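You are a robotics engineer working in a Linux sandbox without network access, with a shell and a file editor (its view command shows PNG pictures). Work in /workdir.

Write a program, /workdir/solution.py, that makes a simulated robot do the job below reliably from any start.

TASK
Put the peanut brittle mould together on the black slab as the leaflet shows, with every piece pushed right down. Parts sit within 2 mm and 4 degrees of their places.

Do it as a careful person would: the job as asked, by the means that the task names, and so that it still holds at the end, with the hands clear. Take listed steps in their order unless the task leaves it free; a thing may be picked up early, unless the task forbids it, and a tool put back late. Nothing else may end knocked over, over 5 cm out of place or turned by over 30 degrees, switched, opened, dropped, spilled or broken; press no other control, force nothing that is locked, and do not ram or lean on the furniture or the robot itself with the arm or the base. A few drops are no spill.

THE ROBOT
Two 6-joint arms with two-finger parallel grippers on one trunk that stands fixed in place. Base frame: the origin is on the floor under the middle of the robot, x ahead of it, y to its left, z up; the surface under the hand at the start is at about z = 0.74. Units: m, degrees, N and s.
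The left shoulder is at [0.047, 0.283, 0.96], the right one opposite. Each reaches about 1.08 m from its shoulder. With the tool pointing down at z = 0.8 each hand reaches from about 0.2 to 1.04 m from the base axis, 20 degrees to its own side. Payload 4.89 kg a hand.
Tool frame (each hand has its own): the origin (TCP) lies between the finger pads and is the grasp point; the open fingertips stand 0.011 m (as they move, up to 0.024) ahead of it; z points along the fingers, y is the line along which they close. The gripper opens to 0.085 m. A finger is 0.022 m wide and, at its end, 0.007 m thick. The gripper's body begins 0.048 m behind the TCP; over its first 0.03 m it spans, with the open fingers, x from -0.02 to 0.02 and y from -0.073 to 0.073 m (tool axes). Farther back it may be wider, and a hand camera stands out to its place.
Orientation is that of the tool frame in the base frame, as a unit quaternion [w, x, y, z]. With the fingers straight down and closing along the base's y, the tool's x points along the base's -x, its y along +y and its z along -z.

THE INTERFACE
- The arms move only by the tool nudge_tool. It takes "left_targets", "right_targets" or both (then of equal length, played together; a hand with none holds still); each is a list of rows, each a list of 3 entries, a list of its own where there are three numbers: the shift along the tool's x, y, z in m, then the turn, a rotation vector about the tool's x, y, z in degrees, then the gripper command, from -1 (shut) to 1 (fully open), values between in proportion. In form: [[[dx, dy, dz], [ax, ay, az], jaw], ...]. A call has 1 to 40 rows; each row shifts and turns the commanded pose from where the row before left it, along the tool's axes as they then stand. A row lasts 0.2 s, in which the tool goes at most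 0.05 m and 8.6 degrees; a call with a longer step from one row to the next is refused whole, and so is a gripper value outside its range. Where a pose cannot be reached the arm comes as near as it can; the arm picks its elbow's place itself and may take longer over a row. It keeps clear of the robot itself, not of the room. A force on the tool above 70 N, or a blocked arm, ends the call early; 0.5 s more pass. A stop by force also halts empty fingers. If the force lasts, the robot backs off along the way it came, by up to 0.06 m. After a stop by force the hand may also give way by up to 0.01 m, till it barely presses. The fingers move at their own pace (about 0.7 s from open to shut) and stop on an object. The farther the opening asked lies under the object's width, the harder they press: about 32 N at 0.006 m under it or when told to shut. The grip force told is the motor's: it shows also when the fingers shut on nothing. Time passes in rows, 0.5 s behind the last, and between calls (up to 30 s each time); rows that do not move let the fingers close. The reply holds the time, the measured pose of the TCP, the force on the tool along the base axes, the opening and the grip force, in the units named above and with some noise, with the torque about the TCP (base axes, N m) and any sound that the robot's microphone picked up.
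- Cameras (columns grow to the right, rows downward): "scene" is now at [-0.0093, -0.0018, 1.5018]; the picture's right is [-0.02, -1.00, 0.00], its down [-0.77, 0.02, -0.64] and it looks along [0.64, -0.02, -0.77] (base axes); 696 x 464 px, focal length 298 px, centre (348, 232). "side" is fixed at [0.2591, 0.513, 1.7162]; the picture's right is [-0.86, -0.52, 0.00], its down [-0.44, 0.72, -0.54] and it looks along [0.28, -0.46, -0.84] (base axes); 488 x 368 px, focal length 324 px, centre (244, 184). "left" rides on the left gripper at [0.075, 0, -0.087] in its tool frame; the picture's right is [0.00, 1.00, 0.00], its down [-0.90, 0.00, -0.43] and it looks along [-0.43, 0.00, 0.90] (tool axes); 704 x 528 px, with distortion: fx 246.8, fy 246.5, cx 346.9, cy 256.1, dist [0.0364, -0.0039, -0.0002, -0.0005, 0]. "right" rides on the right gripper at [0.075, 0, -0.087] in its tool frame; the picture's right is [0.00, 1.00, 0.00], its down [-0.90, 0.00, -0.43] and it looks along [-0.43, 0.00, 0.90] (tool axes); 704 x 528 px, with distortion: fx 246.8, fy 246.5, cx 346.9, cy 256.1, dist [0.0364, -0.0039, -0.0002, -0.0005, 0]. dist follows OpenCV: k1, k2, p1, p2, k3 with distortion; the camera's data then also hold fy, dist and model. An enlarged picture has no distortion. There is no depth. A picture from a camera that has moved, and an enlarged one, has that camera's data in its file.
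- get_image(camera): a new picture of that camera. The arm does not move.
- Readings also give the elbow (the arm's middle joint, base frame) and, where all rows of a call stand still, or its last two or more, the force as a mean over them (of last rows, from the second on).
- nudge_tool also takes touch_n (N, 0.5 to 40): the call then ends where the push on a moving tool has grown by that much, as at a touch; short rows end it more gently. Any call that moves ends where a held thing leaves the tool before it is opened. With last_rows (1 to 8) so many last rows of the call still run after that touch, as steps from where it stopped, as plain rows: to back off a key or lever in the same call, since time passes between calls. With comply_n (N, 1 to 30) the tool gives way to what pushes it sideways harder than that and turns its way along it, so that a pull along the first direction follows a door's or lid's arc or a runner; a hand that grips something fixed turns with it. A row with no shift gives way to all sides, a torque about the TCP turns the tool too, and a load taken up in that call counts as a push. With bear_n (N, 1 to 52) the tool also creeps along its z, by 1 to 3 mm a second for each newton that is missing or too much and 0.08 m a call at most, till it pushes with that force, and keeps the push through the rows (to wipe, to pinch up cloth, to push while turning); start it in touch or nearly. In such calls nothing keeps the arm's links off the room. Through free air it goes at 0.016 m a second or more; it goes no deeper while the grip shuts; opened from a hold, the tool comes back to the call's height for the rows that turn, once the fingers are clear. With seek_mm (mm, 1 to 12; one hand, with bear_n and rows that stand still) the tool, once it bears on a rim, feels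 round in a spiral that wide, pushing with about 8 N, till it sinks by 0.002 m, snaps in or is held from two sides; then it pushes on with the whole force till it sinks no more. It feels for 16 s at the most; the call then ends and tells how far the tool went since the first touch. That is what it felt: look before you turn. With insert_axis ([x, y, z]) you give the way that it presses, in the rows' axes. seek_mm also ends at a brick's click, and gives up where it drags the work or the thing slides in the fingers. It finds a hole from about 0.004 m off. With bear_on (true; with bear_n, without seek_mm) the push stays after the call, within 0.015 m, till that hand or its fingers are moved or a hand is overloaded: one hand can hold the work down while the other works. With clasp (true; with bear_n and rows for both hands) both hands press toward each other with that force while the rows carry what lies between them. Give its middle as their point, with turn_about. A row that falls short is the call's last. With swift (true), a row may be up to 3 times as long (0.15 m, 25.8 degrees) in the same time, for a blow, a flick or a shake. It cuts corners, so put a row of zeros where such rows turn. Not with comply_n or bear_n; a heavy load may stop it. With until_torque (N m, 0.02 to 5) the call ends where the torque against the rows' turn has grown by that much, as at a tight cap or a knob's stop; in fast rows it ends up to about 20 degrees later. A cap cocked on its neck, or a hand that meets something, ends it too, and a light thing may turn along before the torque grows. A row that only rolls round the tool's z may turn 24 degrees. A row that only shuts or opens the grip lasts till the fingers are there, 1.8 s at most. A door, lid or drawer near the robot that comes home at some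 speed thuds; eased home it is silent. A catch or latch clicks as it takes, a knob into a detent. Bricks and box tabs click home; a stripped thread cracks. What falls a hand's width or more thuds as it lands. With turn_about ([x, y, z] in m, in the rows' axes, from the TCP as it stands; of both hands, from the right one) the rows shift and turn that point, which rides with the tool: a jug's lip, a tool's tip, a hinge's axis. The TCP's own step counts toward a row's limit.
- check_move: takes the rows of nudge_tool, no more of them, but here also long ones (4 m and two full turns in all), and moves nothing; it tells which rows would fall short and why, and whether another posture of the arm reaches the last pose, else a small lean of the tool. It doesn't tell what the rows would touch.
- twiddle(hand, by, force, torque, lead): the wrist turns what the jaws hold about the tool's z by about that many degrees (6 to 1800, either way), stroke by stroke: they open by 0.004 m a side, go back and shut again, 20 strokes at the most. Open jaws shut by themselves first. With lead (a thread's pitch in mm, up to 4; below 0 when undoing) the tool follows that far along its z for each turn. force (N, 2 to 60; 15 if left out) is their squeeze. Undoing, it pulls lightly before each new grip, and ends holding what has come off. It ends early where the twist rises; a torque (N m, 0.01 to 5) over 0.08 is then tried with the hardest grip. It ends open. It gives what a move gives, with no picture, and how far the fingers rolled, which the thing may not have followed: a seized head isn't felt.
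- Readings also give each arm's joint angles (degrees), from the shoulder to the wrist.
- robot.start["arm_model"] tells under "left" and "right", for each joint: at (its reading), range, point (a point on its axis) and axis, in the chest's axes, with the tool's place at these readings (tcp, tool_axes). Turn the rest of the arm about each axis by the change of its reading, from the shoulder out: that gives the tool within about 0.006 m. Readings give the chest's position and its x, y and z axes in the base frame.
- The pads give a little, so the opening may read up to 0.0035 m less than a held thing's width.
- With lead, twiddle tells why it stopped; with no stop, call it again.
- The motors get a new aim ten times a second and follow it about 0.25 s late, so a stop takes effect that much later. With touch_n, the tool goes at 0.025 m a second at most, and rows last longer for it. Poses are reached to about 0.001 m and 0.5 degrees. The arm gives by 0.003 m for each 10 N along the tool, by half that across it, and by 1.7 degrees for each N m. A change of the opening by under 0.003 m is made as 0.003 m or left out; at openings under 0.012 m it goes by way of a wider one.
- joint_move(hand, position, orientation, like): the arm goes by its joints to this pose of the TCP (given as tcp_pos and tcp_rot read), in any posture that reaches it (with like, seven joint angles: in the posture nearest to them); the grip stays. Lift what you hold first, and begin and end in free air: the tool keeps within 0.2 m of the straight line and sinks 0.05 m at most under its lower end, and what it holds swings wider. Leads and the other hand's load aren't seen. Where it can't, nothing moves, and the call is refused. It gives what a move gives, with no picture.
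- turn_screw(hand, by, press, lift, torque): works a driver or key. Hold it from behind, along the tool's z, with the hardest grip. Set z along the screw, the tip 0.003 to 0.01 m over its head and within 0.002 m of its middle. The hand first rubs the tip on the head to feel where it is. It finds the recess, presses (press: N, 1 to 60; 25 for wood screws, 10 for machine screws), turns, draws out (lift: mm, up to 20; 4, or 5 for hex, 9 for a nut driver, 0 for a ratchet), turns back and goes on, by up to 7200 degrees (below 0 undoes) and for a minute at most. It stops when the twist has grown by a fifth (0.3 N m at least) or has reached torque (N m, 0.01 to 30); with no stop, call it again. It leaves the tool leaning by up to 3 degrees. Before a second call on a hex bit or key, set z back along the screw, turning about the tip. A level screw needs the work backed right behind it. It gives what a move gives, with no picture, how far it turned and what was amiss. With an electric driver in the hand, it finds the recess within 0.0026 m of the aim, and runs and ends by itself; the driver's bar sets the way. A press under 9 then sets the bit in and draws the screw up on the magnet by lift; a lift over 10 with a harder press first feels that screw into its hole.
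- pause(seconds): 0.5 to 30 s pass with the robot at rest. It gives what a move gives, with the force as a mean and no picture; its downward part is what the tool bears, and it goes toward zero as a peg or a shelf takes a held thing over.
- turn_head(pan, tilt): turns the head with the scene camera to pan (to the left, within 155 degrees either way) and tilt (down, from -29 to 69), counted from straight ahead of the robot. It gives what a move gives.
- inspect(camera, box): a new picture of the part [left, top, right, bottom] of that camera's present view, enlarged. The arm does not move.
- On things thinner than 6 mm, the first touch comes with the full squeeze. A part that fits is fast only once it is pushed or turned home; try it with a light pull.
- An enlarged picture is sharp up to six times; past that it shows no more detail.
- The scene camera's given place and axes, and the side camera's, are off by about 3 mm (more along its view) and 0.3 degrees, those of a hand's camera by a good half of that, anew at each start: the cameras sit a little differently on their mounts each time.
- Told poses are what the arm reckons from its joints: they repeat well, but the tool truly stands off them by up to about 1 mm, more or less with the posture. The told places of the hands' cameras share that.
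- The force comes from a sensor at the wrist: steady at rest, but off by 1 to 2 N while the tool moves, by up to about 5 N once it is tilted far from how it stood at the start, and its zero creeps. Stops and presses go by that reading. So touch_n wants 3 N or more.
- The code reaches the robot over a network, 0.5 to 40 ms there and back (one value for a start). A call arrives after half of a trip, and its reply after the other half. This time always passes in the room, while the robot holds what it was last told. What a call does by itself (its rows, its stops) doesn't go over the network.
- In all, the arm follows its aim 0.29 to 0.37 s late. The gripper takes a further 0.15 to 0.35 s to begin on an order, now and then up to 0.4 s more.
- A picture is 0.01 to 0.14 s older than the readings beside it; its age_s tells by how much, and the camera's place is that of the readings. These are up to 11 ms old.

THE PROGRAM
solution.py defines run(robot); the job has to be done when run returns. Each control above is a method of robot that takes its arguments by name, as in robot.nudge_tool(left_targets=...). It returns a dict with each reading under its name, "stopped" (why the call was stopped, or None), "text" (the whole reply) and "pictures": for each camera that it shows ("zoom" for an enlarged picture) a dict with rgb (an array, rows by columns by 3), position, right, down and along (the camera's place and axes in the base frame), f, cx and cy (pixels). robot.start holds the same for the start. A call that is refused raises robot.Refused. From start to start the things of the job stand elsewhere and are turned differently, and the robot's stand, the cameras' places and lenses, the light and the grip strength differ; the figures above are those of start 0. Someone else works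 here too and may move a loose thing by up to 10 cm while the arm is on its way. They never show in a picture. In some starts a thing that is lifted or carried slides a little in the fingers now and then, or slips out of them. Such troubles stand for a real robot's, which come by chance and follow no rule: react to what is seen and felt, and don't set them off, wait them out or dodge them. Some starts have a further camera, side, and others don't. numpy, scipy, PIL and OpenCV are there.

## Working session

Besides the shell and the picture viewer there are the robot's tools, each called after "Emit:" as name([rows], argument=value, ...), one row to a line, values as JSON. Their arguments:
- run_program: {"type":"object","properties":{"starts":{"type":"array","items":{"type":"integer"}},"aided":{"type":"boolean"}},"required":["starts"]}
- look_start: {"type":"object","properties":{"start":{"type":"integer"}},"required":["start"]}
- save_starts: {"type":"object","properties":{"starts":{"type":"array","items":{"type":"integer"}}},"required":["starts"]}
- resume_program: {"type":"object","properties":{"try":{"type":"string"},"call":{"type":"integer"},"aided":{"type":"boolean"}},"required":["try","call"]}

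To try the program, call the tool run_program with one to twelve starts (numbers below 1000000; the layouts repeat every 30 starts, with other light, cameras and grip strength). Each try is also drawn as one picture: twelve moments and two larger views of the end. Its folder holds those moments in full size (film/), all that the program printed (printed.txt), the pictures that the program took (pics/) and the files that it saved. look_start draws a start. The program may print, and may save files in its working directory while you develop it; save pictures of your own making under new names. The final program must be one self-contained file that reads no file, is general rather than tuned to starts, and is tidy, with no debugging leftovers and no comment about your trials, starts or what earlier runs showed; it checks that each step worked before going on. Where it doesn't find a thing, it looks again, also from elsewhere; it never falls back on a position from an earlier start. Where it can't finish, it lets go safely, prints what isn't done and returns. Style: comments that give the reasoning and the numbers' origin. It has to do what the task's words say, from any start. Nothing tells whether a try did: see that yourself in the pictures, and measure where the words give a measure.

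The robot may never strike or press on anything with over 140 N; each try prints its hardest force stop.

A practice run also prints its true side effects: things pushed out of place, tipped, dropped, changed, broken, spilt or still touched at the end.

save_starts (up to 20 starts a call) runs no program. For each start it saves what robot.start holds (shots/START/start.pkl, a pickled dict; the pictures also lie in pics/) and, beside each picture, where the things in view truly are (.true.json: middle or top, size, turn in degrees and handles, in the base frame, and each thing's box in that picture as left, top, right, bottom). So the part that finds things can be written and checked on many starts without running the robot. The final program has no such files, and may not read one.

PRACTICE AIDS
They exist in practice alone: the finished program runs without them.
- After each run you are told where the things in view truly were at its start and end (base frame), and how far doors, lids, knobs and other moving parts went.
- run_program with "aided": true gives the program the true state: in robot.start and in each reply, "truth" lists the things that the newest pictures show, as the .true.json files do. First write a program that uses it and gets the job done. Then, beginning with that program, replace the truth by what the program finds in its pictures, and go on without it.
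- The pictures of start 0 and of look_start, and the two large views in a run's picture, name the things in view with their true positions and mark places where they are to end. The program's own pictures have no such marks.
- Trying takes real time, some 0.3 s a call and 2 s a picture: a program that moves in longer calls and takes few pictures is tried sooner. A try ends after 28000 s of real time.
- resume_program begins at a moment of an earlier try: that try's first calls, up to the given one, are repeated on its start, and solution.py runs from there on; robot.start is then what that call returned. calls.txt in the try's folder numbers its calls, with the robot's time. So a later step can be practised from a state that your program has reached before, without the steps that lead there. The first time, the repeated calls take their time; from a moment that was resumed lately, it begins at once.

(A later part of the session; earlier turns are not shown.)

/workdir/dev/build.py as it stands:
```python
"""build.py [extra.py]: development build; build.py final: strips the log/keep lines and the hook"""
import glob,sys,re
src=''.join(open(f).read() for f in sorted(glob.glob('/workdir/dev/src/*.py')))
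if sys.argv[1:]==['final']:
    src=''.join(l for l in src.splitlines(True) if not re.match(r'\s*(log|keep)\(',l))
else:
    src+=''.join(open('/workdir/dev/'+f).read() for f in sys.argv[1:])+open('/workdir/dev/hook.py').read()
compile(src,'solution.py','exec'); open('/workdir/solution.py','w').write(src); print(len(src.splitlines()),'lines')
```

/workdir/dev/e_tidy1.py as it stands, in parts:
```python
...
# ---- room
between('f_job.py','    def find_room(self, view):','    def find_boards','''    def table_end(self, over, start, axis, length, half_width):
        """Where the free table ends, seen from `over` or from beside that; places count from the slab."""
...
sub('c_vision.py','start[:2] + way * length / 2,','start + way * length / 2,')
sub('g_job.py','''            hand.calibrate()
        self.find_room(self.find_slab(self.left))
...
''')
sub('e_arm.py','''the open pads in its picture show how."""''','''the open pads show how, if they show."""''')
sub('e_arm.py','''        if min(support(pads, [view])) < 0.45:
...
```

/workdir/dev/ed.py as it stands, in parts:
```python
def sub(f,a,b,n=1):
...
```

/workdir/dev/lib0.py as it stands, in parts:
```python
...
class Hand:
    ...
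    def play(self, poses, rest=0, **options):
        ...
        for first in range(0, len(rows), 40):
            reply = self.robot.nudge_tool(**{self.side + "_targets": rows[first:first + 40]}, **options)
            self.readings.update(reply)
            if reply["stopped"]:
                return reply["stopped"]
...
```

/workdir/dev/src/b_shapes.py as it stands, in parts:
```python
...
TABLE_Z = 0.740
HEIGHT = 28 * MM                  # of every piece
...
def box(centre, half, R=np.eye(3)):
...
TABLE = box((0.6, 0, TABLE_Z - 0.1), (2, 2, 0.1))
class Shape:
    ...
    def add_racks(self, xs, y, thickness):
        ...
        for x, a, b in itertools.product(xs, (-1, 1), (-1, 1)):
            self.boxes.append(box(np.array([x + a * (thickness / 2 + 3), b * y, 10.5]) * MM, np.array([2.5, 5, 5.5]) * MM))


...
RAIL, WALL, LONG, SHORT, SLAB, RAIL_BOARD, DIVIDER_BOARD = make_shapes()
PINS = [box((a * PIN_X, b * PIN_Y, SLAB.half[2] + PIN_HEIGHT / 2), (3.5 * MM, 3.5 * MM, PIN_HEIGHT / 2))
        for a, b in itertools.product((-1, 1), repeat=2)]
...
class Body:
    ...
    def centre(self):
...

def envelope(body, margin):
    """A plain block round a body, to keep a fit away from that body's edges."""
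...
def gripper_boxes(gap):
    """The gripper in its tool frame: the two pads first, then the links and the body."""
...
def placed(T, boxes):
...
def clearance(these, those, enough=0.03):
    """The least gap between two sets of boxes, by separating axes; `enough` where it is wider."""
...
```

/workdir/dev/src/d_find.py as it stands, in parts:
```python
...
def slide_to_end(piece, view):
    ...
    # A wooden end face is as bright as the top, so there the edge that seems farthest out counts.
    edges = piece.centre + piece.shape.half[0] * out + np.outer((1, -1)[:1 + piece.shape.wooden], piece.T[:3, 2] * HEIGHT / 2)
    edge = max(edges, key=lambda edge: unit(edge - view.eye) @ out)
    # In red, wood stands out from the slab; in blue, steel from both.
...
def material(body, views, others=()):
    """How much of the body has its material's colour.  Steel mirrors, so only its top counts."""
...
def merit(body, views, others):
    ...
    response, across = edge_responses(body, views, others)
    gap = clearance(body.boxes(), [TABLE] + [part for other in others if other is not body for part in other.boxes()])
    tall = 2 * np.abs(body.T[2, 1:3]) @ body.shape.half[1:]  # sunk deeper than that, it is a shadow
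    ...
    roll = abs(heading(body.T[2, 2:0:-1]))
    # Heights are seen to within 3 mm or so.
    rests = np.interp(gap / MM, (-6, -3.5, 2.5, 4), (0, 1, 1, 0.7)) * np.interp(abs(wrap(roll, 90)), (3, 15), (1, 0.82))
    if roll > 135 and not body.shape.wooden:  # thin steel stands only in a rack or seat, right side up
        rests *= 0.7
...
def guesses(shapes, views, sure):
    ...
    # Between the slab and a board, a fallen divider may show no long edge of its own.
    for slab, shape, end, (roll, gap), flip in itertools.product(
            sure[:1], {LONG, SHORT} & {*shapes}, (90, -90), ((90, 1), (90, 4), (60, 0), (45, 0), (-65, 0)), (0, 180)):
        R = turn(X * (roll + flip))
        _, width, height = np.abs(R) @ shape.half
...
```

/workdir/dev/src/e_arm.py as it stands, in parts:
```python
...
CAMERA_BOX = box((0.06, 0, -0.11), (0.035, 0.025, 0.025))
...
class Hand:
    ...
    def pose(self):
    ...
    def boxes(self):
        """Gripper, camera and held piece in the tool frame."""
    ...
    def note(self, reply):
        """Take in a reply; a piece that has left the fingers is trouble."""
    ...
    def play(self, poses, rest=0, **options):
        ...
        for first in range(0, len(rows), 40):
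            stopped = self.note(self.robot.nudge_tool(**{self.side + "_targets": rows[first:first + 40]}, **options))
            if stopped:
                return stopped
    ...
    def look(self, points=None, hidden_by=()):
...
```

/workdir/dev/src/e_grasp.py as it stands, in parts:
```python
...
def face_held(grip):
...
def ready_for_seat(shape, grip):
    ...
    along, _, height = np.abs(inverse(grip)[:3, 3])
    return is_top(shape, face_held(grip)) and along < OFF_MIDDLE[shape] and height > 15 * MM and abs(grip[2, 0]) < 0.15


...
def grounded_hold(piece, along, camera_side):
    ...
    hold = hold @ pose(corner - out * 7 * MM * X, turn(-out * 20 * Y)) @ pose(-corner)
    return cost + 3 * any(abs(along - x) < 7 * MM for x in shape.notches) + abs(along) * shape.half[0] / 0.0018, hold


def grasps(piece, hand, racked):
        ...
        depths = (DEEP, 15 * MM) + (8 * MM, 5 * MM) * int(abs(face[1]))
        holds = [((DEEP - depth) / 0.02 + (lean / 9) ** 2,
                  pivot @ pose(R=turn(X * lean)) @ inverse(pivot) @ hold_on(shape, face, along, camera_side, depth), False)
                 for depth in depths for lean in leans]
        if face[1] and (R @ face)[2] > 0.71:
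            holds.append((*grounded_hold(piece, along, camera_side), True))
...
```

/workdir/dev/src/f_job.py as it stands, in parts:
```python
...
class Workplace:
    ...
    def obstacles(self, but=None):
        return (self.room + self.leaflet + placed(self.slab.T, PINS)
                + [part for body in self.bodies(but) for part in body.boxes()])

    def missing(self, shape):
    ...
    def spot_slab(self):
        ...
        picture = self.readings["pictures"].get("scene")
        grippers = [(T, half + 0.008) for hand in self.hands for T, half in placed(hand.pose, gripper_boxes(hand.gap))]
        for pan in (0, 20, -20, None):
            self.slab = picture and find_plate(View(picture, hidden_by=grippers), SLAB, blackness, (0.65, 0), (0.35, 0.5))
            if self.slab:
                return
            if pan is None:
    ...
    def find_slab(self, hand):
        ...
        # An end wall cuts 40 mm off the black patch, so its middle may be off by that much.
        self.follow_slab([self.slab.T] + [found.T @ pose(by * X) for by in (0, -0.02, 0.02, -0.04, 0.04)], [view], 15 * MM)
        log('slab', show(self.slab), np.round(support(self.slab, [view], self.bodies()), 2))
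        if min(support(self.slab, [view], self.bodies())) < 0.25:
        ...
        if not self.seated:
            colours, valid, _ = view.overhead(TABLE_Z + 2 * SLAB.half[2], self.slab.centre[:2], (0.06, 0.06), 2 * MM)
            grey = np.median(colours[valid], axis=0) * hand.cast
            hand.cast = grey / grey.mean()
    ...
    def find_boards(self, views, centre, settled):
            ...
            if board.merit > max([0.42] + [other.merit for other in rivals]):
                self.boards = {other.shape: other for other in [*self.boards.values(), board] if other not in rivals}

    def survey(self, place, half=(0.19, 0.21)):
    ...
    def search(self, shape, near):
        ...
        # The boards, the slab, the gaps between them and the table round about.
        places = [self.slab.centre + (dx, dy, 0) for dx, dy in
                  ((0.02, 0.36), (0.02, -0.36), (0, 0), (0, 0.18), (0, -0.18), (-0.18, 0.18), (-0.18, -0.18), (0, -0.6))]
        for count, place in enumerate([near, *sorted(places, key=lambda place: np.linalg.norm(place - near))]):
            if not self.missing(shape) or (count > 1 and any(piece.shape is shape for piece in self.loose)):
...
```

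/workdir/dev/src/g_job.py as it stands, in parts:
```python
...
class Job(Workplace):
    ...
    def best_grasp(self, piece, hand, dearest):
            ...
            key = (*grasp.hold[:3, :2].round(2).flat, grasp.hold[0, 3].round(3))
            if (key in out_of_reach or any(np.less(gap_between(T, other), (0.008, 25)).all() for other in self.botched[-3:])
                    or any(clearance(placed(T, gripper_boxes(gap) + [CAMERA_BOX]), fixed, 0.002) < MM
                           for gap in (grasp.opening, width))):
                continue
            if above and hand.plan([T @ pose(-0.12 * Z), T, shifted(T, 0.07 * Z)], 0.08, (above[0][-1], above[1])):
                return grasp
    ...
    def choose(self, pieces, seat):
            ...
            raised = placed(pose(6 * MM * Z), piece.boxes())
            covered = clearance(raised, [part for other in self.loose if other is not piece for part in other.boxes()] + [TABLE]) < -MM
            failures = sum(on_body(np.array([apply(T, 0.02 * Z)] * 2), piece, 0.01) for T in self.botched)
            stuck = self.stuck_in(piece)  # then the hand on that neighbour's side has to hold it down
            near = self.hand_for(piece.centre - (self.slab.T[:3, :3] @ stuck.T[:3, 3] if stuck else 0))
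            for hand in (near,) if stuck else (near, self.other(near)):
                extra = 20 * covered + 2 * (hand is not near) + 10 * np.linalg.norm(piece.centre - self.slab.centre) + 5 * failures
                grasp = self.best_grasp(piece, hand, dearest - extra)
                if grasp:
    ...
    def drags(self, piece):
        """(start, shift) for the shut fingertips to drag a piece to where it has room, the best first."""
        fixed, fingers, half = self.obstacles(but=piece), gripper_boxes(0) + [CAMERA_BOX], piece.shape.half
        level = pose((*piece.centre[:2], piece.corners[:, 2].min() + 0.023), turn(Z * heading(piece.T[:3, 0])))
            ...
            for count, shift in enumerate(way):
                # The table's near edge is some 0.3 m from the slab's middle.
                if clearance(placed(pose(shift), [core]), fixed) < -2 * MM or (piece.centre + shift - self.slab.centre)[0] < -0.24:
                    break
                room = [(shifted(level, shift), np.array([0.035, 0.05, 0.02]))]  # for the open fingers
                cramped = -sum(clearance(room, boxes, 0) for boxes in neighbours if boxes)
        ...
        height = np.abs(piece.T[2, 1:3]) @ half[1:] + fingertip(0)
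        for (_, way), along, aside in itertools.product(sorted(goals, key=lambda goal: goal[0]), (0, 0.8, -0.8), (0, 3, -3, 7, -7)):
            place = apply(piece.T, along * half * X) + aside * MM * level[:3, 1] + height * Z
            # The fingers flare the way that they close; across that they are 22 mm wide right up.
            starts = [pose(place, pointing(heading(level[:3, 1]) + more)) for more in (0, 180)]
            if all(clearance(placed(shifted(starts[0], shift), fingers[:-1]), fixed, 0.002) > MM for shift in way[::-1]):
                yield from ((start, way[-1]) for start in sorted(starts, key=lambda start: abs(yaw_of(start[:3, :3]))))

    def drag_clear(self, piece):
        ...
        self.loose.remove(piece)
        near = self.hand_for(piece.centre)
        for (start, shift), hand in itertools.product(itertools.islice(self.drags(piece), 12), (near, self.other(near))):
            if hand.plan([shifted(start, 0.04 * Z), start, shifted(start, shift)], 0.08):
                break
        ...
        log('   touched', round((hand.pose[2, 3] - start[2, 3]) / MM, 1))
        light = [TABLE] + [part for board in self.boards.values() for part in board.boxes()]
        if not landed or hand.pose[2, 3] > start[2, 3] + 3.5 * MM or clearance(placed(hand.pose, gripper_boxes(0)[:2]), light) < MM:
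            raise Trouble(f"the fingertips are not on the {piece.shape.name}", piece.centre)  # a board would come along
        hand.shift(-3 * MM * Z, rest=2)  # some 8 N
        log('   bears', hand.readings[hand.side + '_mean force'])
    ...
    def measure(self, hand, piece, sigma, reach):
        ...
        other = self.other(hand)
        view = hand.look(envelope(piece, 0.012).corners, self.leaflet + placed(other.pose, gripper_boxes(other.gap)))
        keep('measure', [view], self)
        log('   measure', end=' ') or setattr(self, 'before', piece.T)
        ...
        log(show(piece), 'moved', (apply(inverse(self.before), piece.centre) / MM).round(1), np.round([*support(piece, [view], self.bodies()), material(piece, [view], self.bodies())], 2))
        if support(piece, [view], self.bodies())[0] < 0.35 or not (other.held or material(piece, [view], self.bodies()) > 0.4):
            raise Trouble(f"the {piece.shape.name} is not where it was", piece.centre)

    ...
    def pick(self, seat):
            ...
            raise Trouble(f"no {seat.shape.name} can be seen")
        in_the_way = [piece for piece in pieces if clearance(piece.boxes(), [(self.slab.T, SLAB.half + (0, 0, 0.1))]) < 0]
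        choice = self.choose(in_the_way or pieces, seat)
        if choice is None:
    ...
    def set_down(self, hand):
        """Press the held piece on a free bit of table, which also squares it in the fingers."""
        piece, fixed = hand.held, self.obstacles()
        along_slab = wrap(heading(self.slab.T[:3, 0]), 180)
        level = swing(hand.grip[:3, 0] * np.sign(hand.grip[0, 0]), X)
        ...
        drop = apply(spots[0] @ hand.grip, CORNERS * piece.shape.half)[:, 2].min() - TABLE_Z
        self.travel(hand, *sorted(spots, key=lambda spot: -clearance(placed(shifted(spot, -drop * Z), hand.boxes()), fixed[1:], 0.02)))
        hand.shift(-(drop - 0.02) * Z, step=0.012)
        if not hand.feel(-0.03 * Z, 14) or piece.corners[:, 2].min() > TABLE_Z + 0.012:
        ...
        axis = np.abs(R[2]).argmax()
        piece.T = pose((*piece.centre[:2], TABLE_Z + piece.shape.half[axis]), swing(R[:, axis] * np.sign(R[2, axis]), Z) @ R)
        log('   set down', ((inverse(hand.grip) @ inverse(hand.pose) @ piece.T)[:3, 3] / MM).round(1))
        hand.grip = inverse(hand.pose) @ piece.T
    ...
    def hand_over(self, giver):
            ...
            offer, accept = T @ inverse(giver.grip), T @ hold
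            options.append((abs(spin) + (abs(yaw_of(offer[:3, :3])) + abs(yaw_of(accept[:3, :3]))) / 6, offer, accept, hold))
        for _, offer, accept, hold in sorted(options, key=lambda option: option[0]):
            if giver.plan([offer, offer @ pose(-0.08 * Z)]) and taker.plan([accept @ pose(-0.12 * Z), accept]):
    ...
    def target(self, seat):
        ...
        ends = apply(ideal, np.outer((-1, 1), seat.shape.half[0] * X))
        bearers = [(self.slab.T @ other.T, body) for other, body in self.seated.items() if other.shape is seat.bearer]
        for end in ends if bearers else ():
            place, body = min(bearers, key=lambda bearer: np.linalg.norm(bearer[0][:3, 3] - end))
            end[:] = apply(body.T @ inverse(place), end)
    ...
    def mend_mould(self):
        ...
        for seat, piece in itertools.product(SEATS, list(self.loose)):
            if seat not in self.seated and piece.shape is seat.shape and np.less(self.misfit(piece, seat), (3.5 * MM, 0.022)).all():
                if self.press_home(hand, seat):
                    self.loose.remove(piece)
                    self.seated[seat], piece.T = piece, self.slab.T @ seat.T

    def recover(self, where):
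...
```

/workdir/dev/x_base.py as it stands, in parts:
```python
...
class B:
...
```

```bash
cd /workdir/dev; cat > e_tidy2.py <<'EOF'
from ed import *
sub('b_shapes.py','''            self.boxes.append(box(np.array([x + a * (thickness / 2 + 3), b * y, 10.5]) * MM, np.array([2.5, 5, 5.5]) * MM))
''','''            centre = x + a * (thickness / 2 + 3), b * y, 10.5
            self.boxes.append(box(np.multiply(centre, MM), np.multiply((2.5, 5, 5.5), MM)))
''')
sub('b_shapes.py','''def envelope(body, margin):''','''def boxes_of(bodies, but=None):
    return [part for body in bodies if body is not but for part in body.boxes()]


def envelope(body, margin):''')
sub('d_find.py','''    edges = piece.centre + piece.shape.half[0] * out + np.outer((1, -1)[:1 + piece.shape.wooden], piece.T[:3, 2] * HEIGHT / 2)
''','''    heights = np.array((1, -1) if piece.shape.wooden else (1,)) * HEIGHT / 2
    edges = piece.centre + piece.shape.half[0] * out + np.outer(heights, piece.T[:3, 2])
''')
sub('d_find.py','''[TABLE] + [part for other in others if other is not body for part in other.boxes()])''','''[TABLE] + boxes_of(others, but=body))''')
sub('d_find.py','''    # Heights are seen to within 3 mm or so.
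    rests = np.interp(gap / MM, (-6, -3.5, 2.5, 4), (0, 1, 1, 0.7)) * np.interp(abs(wrap(roll, 90)), (3, 15), (1, 0.82))
''','''    rests = np.interp(gap / MM, (-6, -3.5, 2.5, 4), (0, 1, 1, 0.7))  # heights are seen to within 3 mm or so
    rests *= np.interp(abs(wrap(roll, 90)), (3, 15), (1, 0.82))      # leaning is rarer than lying or standing
''')
sub('d_find.py','''    for slab, shape, end, (roll, gap), flip in itertools.product(
            sure[:1], {LONG, SHORT} & {*shapes}, (90, -90), ((90, 1), (90, 4), (60, 0), (45, 0), (-65, 0)), (0, 180)):
''','''    lies = (90, 1), (90, 4), (60, 0), (45, 0), (-65, 0)  # its roll, and its gap to the slab in mm
    for slab, shape, end, (roll, gap), flip in itertools.product(
            sure[:1], {LONG, SHORT} & {*shapes}, (90, -90), lies, (0, 180)):
''')
sub('e_arm.py','''            stopped = self.note(self.robot.nudge_tool(**{self.side + "_targets": rows[first:first + 40]}, **options))
''','''            reply = self.robot.nudge_tool(**{self.side + "_targets": rows[first:first + 40]}, **options)
            stopped = self.note(reply)
''')
sub('e_grasp.py','''    return is_top(shape, face_held(grip)) and along < OFF_MIDDLE[shape] and height > 15 * MM and abs(grip[2, 0]) < 0.15
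''','''    square = abs(grip[2, 0]) < 0.15
    return square and is_top(shape, face_held(grip)) and along < OFF_MIDDLE[shape] and height > 15 * MM
''')
sub('e_grasp.py','''    return cost + 3 * any(abs(along - x) < 7 * MM for x in shape.notches) + abs(along) * shape.half[0] / 0.0018, hold
''','''    at_slot = any(abs(along - x) < 7 * MM for x in shape.notches)
    return cost + 3 * at_slot + abs(along) * shape.half[0] / 0.0018, hold
''')
sub('e_grasp.py','''        holds = [((DEEP - depth) / 0.02 + (lean / 9) ** 2,
                  pivot @ pose(R=turn(X * lean)) @ inverse(pivot) @ hold_on(shape, face, along, camera_side, depth), False)
                 for depth in depths for lean in leans]
''','''        holds = []
        for depth, lean in itertools.product(depths, leans):
            hold = pivot @ pose(R=turn(X * lean)) @ inverse(pivot) @ hold_on(shape, face, along, camera_side, depth)
            holds.append(((DEEP - depth) / 0.02 + (lean / 9) ** 2, hold, False))
''')
sub('f_job.py','''        return (self.room + self.leaflet + placed(self.slab.T, PINS)
                + [part for body in self.bodies(but) for part in body.boxes()])
''','''        return self.room + self.leaflet + placed(self.slab.T, PINS) + boxes_of(self.bodies(but))
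''')
sub('f_job.py','''        grippers = [(T, half + 0.008) for hand in self.hands for T, half in placed(hand.pose, gripper_boxes(hand.gap))]
        for pan in (0, 20, -20, None):
            self.slab = picture and find_plate(View(picture, hidden_by=grippers), SLAB, blackness, (0.65, 0), (0.35, 0.5))
            if self.slab:
''','''        grippers = [(hand.pose @ T, half + 0.008) for hand in self.hands for T, half in gripper_boxes(hand.gap)]
        in_reach = (0.65, 0), (0.35, 0.5)  # middle and half size of the part of the table that the arms reach
        for pan in (0, 20, -20, None):
            self.slab = picture and find_plate(View(picture, hidden_by=grippers), SLAB, blackness, *in_reach)
            if self.slab:
''')
sub('f_job.py','''        self.follow_slab([self.slab.T] + [found.T @ pose(by * X) for by in (0, -0.02, 0.02, -0.04, 0.04)], [view], 15 * MM)
''','''        guesses = [self.slab.T] + [found.T @ pose(by * X) for by in (0, -0.02, 0.02, -0.04, 0.04)]
        self.follow_slab(guesses, [view], 15 * MM)
''')
sub('f_job.py','''            colours, valid, _ = view.overhead(TABLE_Z + 2 * SLAB.half[2], self.slab.centre[:2], (0.06, 0.06), 2 * MM)
''','''            top = TABLE_Z + 2 * SLAB.half[2]
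            colours, valid, _ = view.overhead(top, self.slab.centre[:2], (0.06, 0.06), 2 * MM)
''')
sub('f_job.py','''                self.boards = {other.shape: other for other in [*self.boards.values(), board] if other not in rivals}
''','''                kept = [other for other in self.boards.values() if other not in rivals]
                self.boards = {other.shape: other for other in [*kept, board]}
''')
sub('f_job.py','''        places = [self.slab.centre + (dx, dy, 0) for dx, dy in
                  ((0.02, 0.36), (0.02, -0.36), (0, 0), (0, 0.18), (0, -0.18), (-0.18, 0.18), (-0.18, -0.18), (0, -0.6))]
''','''        offsets = ((0.02, 0.36), (0.02, -0.36), (0, 0), (0, 0.18), (0, -0.18),
                   (-0.18, 0.18), (-0.18, -0.18), (0, -0.6))
        places = [self.slab.centre + (dx, dy, 0) for dx, dy in offsets]
''')
sub('g_job.py','''            if (key in out_of_reach or any(np.less(gap_between(T, other), (0.008, 25)).all() for other in self.botched[-3:])
                    or any(clearance(placed(T, gripper_boxes(gap) + [CAMERA_BOX]), fixed, 0.002) < MM
                           for gap in (grasp.opening, width))):
                continue
''','''            botched = any(np.less(gap_between(T, other), (0.008, 25)).all() for other in self.botched[-3:])
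            if key in out_of_reach or botched:
                continue
            if any(clearance(placed(T, gripper_boxes(gap) + [CAMERA_BOX]), fixed, 0.002) < MM
                   for gap in (grasp.opening, width)):
                continue
''')
sub('g_job.py','''            covered = clearance(raised, [part for other in self.loose if other is not piece for part in other.boxes()] + [TABLE]) < -MM
''','''            covered = clearance(raised, boxes_of(self.loose, but=piece) + [TABLE]) < -MM
''')
sub('g_job.py','''            for hand in (near,) if stuck else (near, self.other(near)):
                extra = 20 * covered + 2 * (hand is not near) + 10 * np.linalg.norm(piece.centre - self.slab.centre) + 5 * failures
''','''            burden = 20 * covered + 5 * failures + 10 * np.linalg.norm(piece.centre - self.slab.centre)
            for hand in (near,) if stuck else (near, self.other(near)):
                extra = burden + 2 * (hand is not near)
''')
sub('g_job.py','''                # The table's near edge is some 0.3 m from the slab's middle.
                if clearance(placed(pose(shift), [core]), fixed) < -2 * MM or (piece.centre + shift - self.slab.centre)[0] < -0.24:
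                    break
''','''                at_edge = (self.slab.centre - piece.centre - shift)[0] > 0.24  # the table's is at some 0.3 m
                if at_edge or clearance(placed(pose(shift), [core]), fixed) < -2 * MM:
                    break
''')
sub('g_job.py','''        for (_, way), along, aside in itertools.product(sorted(goals, key=lambda goal: goal[0]), (0, 0.8, -0.8), (0, 3, -3, 7, -7)):
''','''        goals.sort(key=lambda goal: goal[0])
        for (_, way), along, aside in itertools.product(goals, (0, 0.8, -0.8), (0, 3, -3, 7, -7)):
''')
sub('g_job.py','''            if all(clearance(placed(shifted(starts[0], shift), fingers[:-1]), fixed, 0.002) > MM for shift in way[::-1]):
                yield from ((start, way[-1]) for start in sorted(starts, key=lambda start: abs(yaw_of(start[:3, :3]))))
''','''            swept = (placed(shifted(starts[0], shift), fingers) for shift in way[::-1])
            if all(clearance(boxes, fixed, 0.002) > MM for boxes in swept):
                for start in sorted(starts, key=lambda start: abs(yaw_of(start[:3, :3]))):
                    yield start, way[-1]
''')
sub('g_job.py','''self.obstacles(but=piece), gripper_boxes(0) + [CAMERA_BOX], piece.shape.half''','''self.obstacles(but=piece), gripper_boxes(0), piece.shape.half''')
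sub('g_job.py','''        near = self.hand_for(piece.centre)
        for (start, shift), hand in itertools.product(itertools.islice(self.drags(piece), 12), (near, self.other(near))):
''','''        near, drags = self.hand_for(piece.centre), itertools.islice(self.drags(piece), 12)
        for (start, shift), hand in itertools.product(drags, (near, self.other(near))):
''')
sub('g_job.py','''        light = [TABLE] + [part for board in self.boards.values() for part in board.boxes()]
        if not landed or hand.pose[2, 3] > start[2, 3] + 3.5 * MM or clearance(placed(hand.pose, gripper_boxes(0)[:2]), light) < MM:
            raise Trouble(f"the fingertips are not on the {piece.shape.name}", piece.centre)  # a board would come along
''','''        pads = placed(hand.pose, gripper_boxes(0)[:2])
        on_ground = clearance(pads, [TABLE] + boxes_of(self.boards.values())) < MM  # a board would come along
        if not landed or on_ground or hand.pose[2, 3] > start[2, 3] + 3.5 * MM:
            raise Trouble(f"the fingertips are not on the {piece.shape.name}", piece.centre)
''')
sub('g_job.py','''        view = hand.look(envelope(piece, 0.012).corners, self.leaflet + placed(other.pose, gripper_boxes(other.gap)))
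''','''        in_front = self.leaflet + placed(other.pose, gripper_boxes(other.gap))
        view = hand.look(envelope(piece, 0.012).corners, in_front)
''')
sub('g_job.py','''        if support(piece, [view], self.bodies())[0] < 0.35 or not (other.held or material(piece, [view], self.bodies()) > 0.4):
''','''        its_colour = other.held or material(piece, [view], self.bodies()) > 0.4
        if not its_colour or support(piece, [view], self.bodies())[0] < 0.35:
''')
sub('g_job.py','''        in_the_way = [piece for piece in pieces if clearance(piece.boxes(), [(self.slab.T, SLAB.half + (0, 0, 0.1))]) < 0]
''','''        over_slab = [(self.slab.T, SLAB.half + (0, 0, 0.1))]
        in_the_way = [piece for piece in pieces if clearance(piece.boxes(), over_slab) < 0]
''')
sub('g_job.py','''        self.travel(hand, *sorted(spots, key=lambda spot: -clearance(placed(shifted(spot, -drop * Z), hand.boxes()), fixed[1:], 0.02)))
''','''        spots.sort(key=lambda spot: -clearance(placed(shifted(spot, -drop * Z), hand.boxes()), on_table, 0.02))
        self.travel(hand, *spots)
''')
sub('g_job.py','''        piece, fixed = hand.held, self.obstacles()
        along_slab''','''        piece, on_table = hand.held, [part for part in self.obstacles() if part is not TABLE]
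        along_slab''')
sub('g_job.py','''        piece.T = pose((*piece.centre[:2], TABLE_Z + piece.shape.half[axis]), swing(R[:, axis] * np.sign(R[2, axis]), Z) @ R)
''','''        flat = swing(R[:, axis] * np.sign(R[2, axis]), Z) @ R
        piece.T = pose((*piece.centre[:2], TABLE_Z + piece.shape.half[axis]), flat)
''')
sub('g_job.py','''            options.append((abs(spin) + (abs(yaw_of(offer[:3, :3])) + abs(yaw_of(accept[:3, :3]))) / 6, offer, accept, hold))
''','''            twist = abs(yaw_of(offer[:3, :3])) + abs(yaw_of(accept[:3, :3]))
            options.append((abs(spin) + twist / 6, offer, accept, hold))
''')
sub('g_job.py','''        bearers = [(self.slab.T @ other.T, body) for other, body in self.seated.items() if other.shape is seat.bearer]
''','''        bearers = [(self.slab.T @ other.T, body)
                   for other, body in self.seated.items() if other.shape is seat.bearer]
''')
sub('g_job.py','''            if seat not in self.seated and piece.shape is seat.shape and np.less(self.misfit(piece, seat), (3.5 * MM, 0.022)).all():
                if self.press_home(hand, seat):
                    self.loose.remove(piece)
                    self.seated[seat], piece.T = piece, self.slab.T @ seat.T
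''','''            if seat in self.seated or piece.shape is not seat.shape:
                continue
            aside, above = self.misfit(piece, seat)
            if aside < 3.5 * MM and above < 0.022 and self.press_home(hand, seat):  # it stood in its guides
                self.loose.remove(piece)
                self.seated[seat], piece.T = piece, self.slab.T @ seat.T
''')
EOF
python3 e_tidy2.py; cd ..; python3 dev/build.py final; awk 'length>116 {print FILENAME": "FNR": "length": "$0}' solution.py; python3 -m pyflakes solution.py 2>&1 | head; grep -n -i -E 'log\(|keep\(|setattr|self\.before|true_held|show\(|truth|pickle|open\(|print\(' solution.py; grep -n -i -E '#.*(trial|start [0-9]|run |earlier|was seen|showed|tests?\b)' solution.py; grep -n '^# ---' solution.py
```

```text
1966 lines
python3.13: No module named pyflakes
343:        r, g, b = cv2.split(np.log(self.rgb + 20))
514:    r, g, _ = np.moveaxis(np.log((rgb + 5) / np.median(rgb[valid] + 5, axis=0)), -1, 0)
520:    tint = np.log((rgb[..., 1] + 5) / (rgb[..., 2] + 5))
548:    green, valid, places = (np.moveaxis(a, 1 - axis, 0) for a in (np.log(rgb + 5) @ (-0.7, 1, -0.3), valid, places))
1957:                print(f"The {hand.side} hand could not withdraw: {trouble}")
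1965:        print(f"Not done, since {trouble}.  Not in the mould:",
1847:            self.put_away(hand)  # an earlier piece has come out again, or it is for the other hand
34:# ------------------------------------------------------------------------------------- geometry
106:# --------------------------------------------------------------------------------------- shapes
301:# --------------------------------------------------------------------------------------- vision
557:# ------------------------------------------------------------------------------- finding pieces
794:# ----------------------------------------------------------------------------------------- arms
991:# --------------------------------------------------------------------------------------- grasps
1096:# ------------------------------------------------------------------------------------ the table
1355:# -------------------------------------------------------------------------------------- the job
```

```bash
cd /workdir; cat > /tmp/names.py <<'EOF'
import symtable,builtins,sys
src=open('/workdir/solution.py').read()
top=symtable.symtable(src,'s','exec')
defined={s.get_name() for s in top.get_symbols() if s.is_assigned() or s.is_imported() or s.is_namespace()}|set(dir(builtins))
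def walk(t):
    for s in t.get_symbols():
        if s.is_global() and s.is_referenced() and s.get_name() not in defined: print('undefined',t.get_name(),s.get_name())
        if t.get_type()=='function' and s.is_local() and s.is_assigned() and not s.is_referenced() and not s.get_name().startswith('_') and not any(s.get_name() in [x.get_name() for x in c.get_symbols()] for c in t.get_children()): print('unused',t.get_name(),s.get_name())
    for c in t.get_children(): walk(c)
walk(top)
EOF
python3 /tmp/names.py; diff /tmp/final0.py solution.py | grep -c '^[<>]'; cat dev/x_drop.py dev/x_seed.py; cat dev/sum.sh
```

```text
unused genexpr i
unused fit scene
unused free_table window
unused free_table green
unused free_table profile
unused lines_in_space eyes
unused pieces_along level
unused play jaw
unused grasps reach
unused grasps slacks
unused grasps cost
unused grasps width
unused find_slab found
unused survey in_patch
unused misfit ideal
unused drags place
unused pick over_slab
unused set_down level
unused enter along
unused enter width
unused push_down start
unused push_down width
190

# ---- test only: let go of each piece once, somewhere on its way
_tv=Workplace.travel
_dropped=set()
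def _travel(s,hand,*goals,rest=0):
    seat=s.next_seat()
    if not hasattr(_travel,'rng'):
        _travel.rng=np.random.default_rng(int(s.slab.centre[0]*1e4)+globals().get('SEED',0)); _travel.drop=_travel.rng.permutation(11)[:3]
    if hand.held and seat and seat not in _dropped and SEATS.index(seat) in _travel.drop:
        _dropped.add(seat)
        way=hand.plan([goals[0]]) and s.route(hand,goals[0])
        if way:
            k=int(_travel.rng.uniform(0,1)*len(way)); way=way+[way[-1]]*4
            steps=[inverse(A)@B for A,B in zip([hand.pose]+way,way)]
            jaw=2*(hand.gap+0.006)/FULL_GAP-1
            rows=[[S[:3,3].tolist(),turn_of(S[:3,:3]).tolist(),jaw if i>=k-2 else -1] for i,S in enumerate(steps)][:k+4][:40]
            log('   DROP at row',k,'of',len(way)-4)
            piece,hand.held=hand.held,None
            hand.note(s.robot.nudge_tool(**{hand.side+'_targets':rows})); hand.set_opening(0)
            piece.T=hand.pose@hand.grip
            T=s.robot.calls[-1][2].get('truth',[])
            log('   FELL',*[(t['centre'],t['tilt'],t['yaw']) for t in T if t['name'].endswith(piece.shape.name) and (t['tilt']%180>5 or abs(t['centre'][2]-.764)>.003 and abs(t['centre'][2]-.772)>.001)])
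            raise Trouble('dropped on purpose',piece.centre)
    return _tv(s,hand,*goals,rest=rest)
Workplace.travel=_travel
SEED=13
#!/bin/bash
# sum.sh NNN : troubles and the last truth of each start of a run
cd /workdir; for d in runs/$1*; do echo "== $d $(grep -h real $d/log.txt | cut -d' ' -f2-) enters: $(awk '/landed/{if(n)printf "%d ",n;n=0}/ enter /{n++}END{print n}' $d/log.txt)"; grep -E "TROUB|Trace|Error" $d/log.txt | cut -c1-130 | head -${2:-12}; grep TRUE $d/log.txt | tail -1 | cut -d' ' -f5-; done
```

```bash
cd /workdir; echo "SEED=21" > dev/x_seed.py; python3 dev/build.py x_drop.py x_seed.py
```

```text
2117 lines
```

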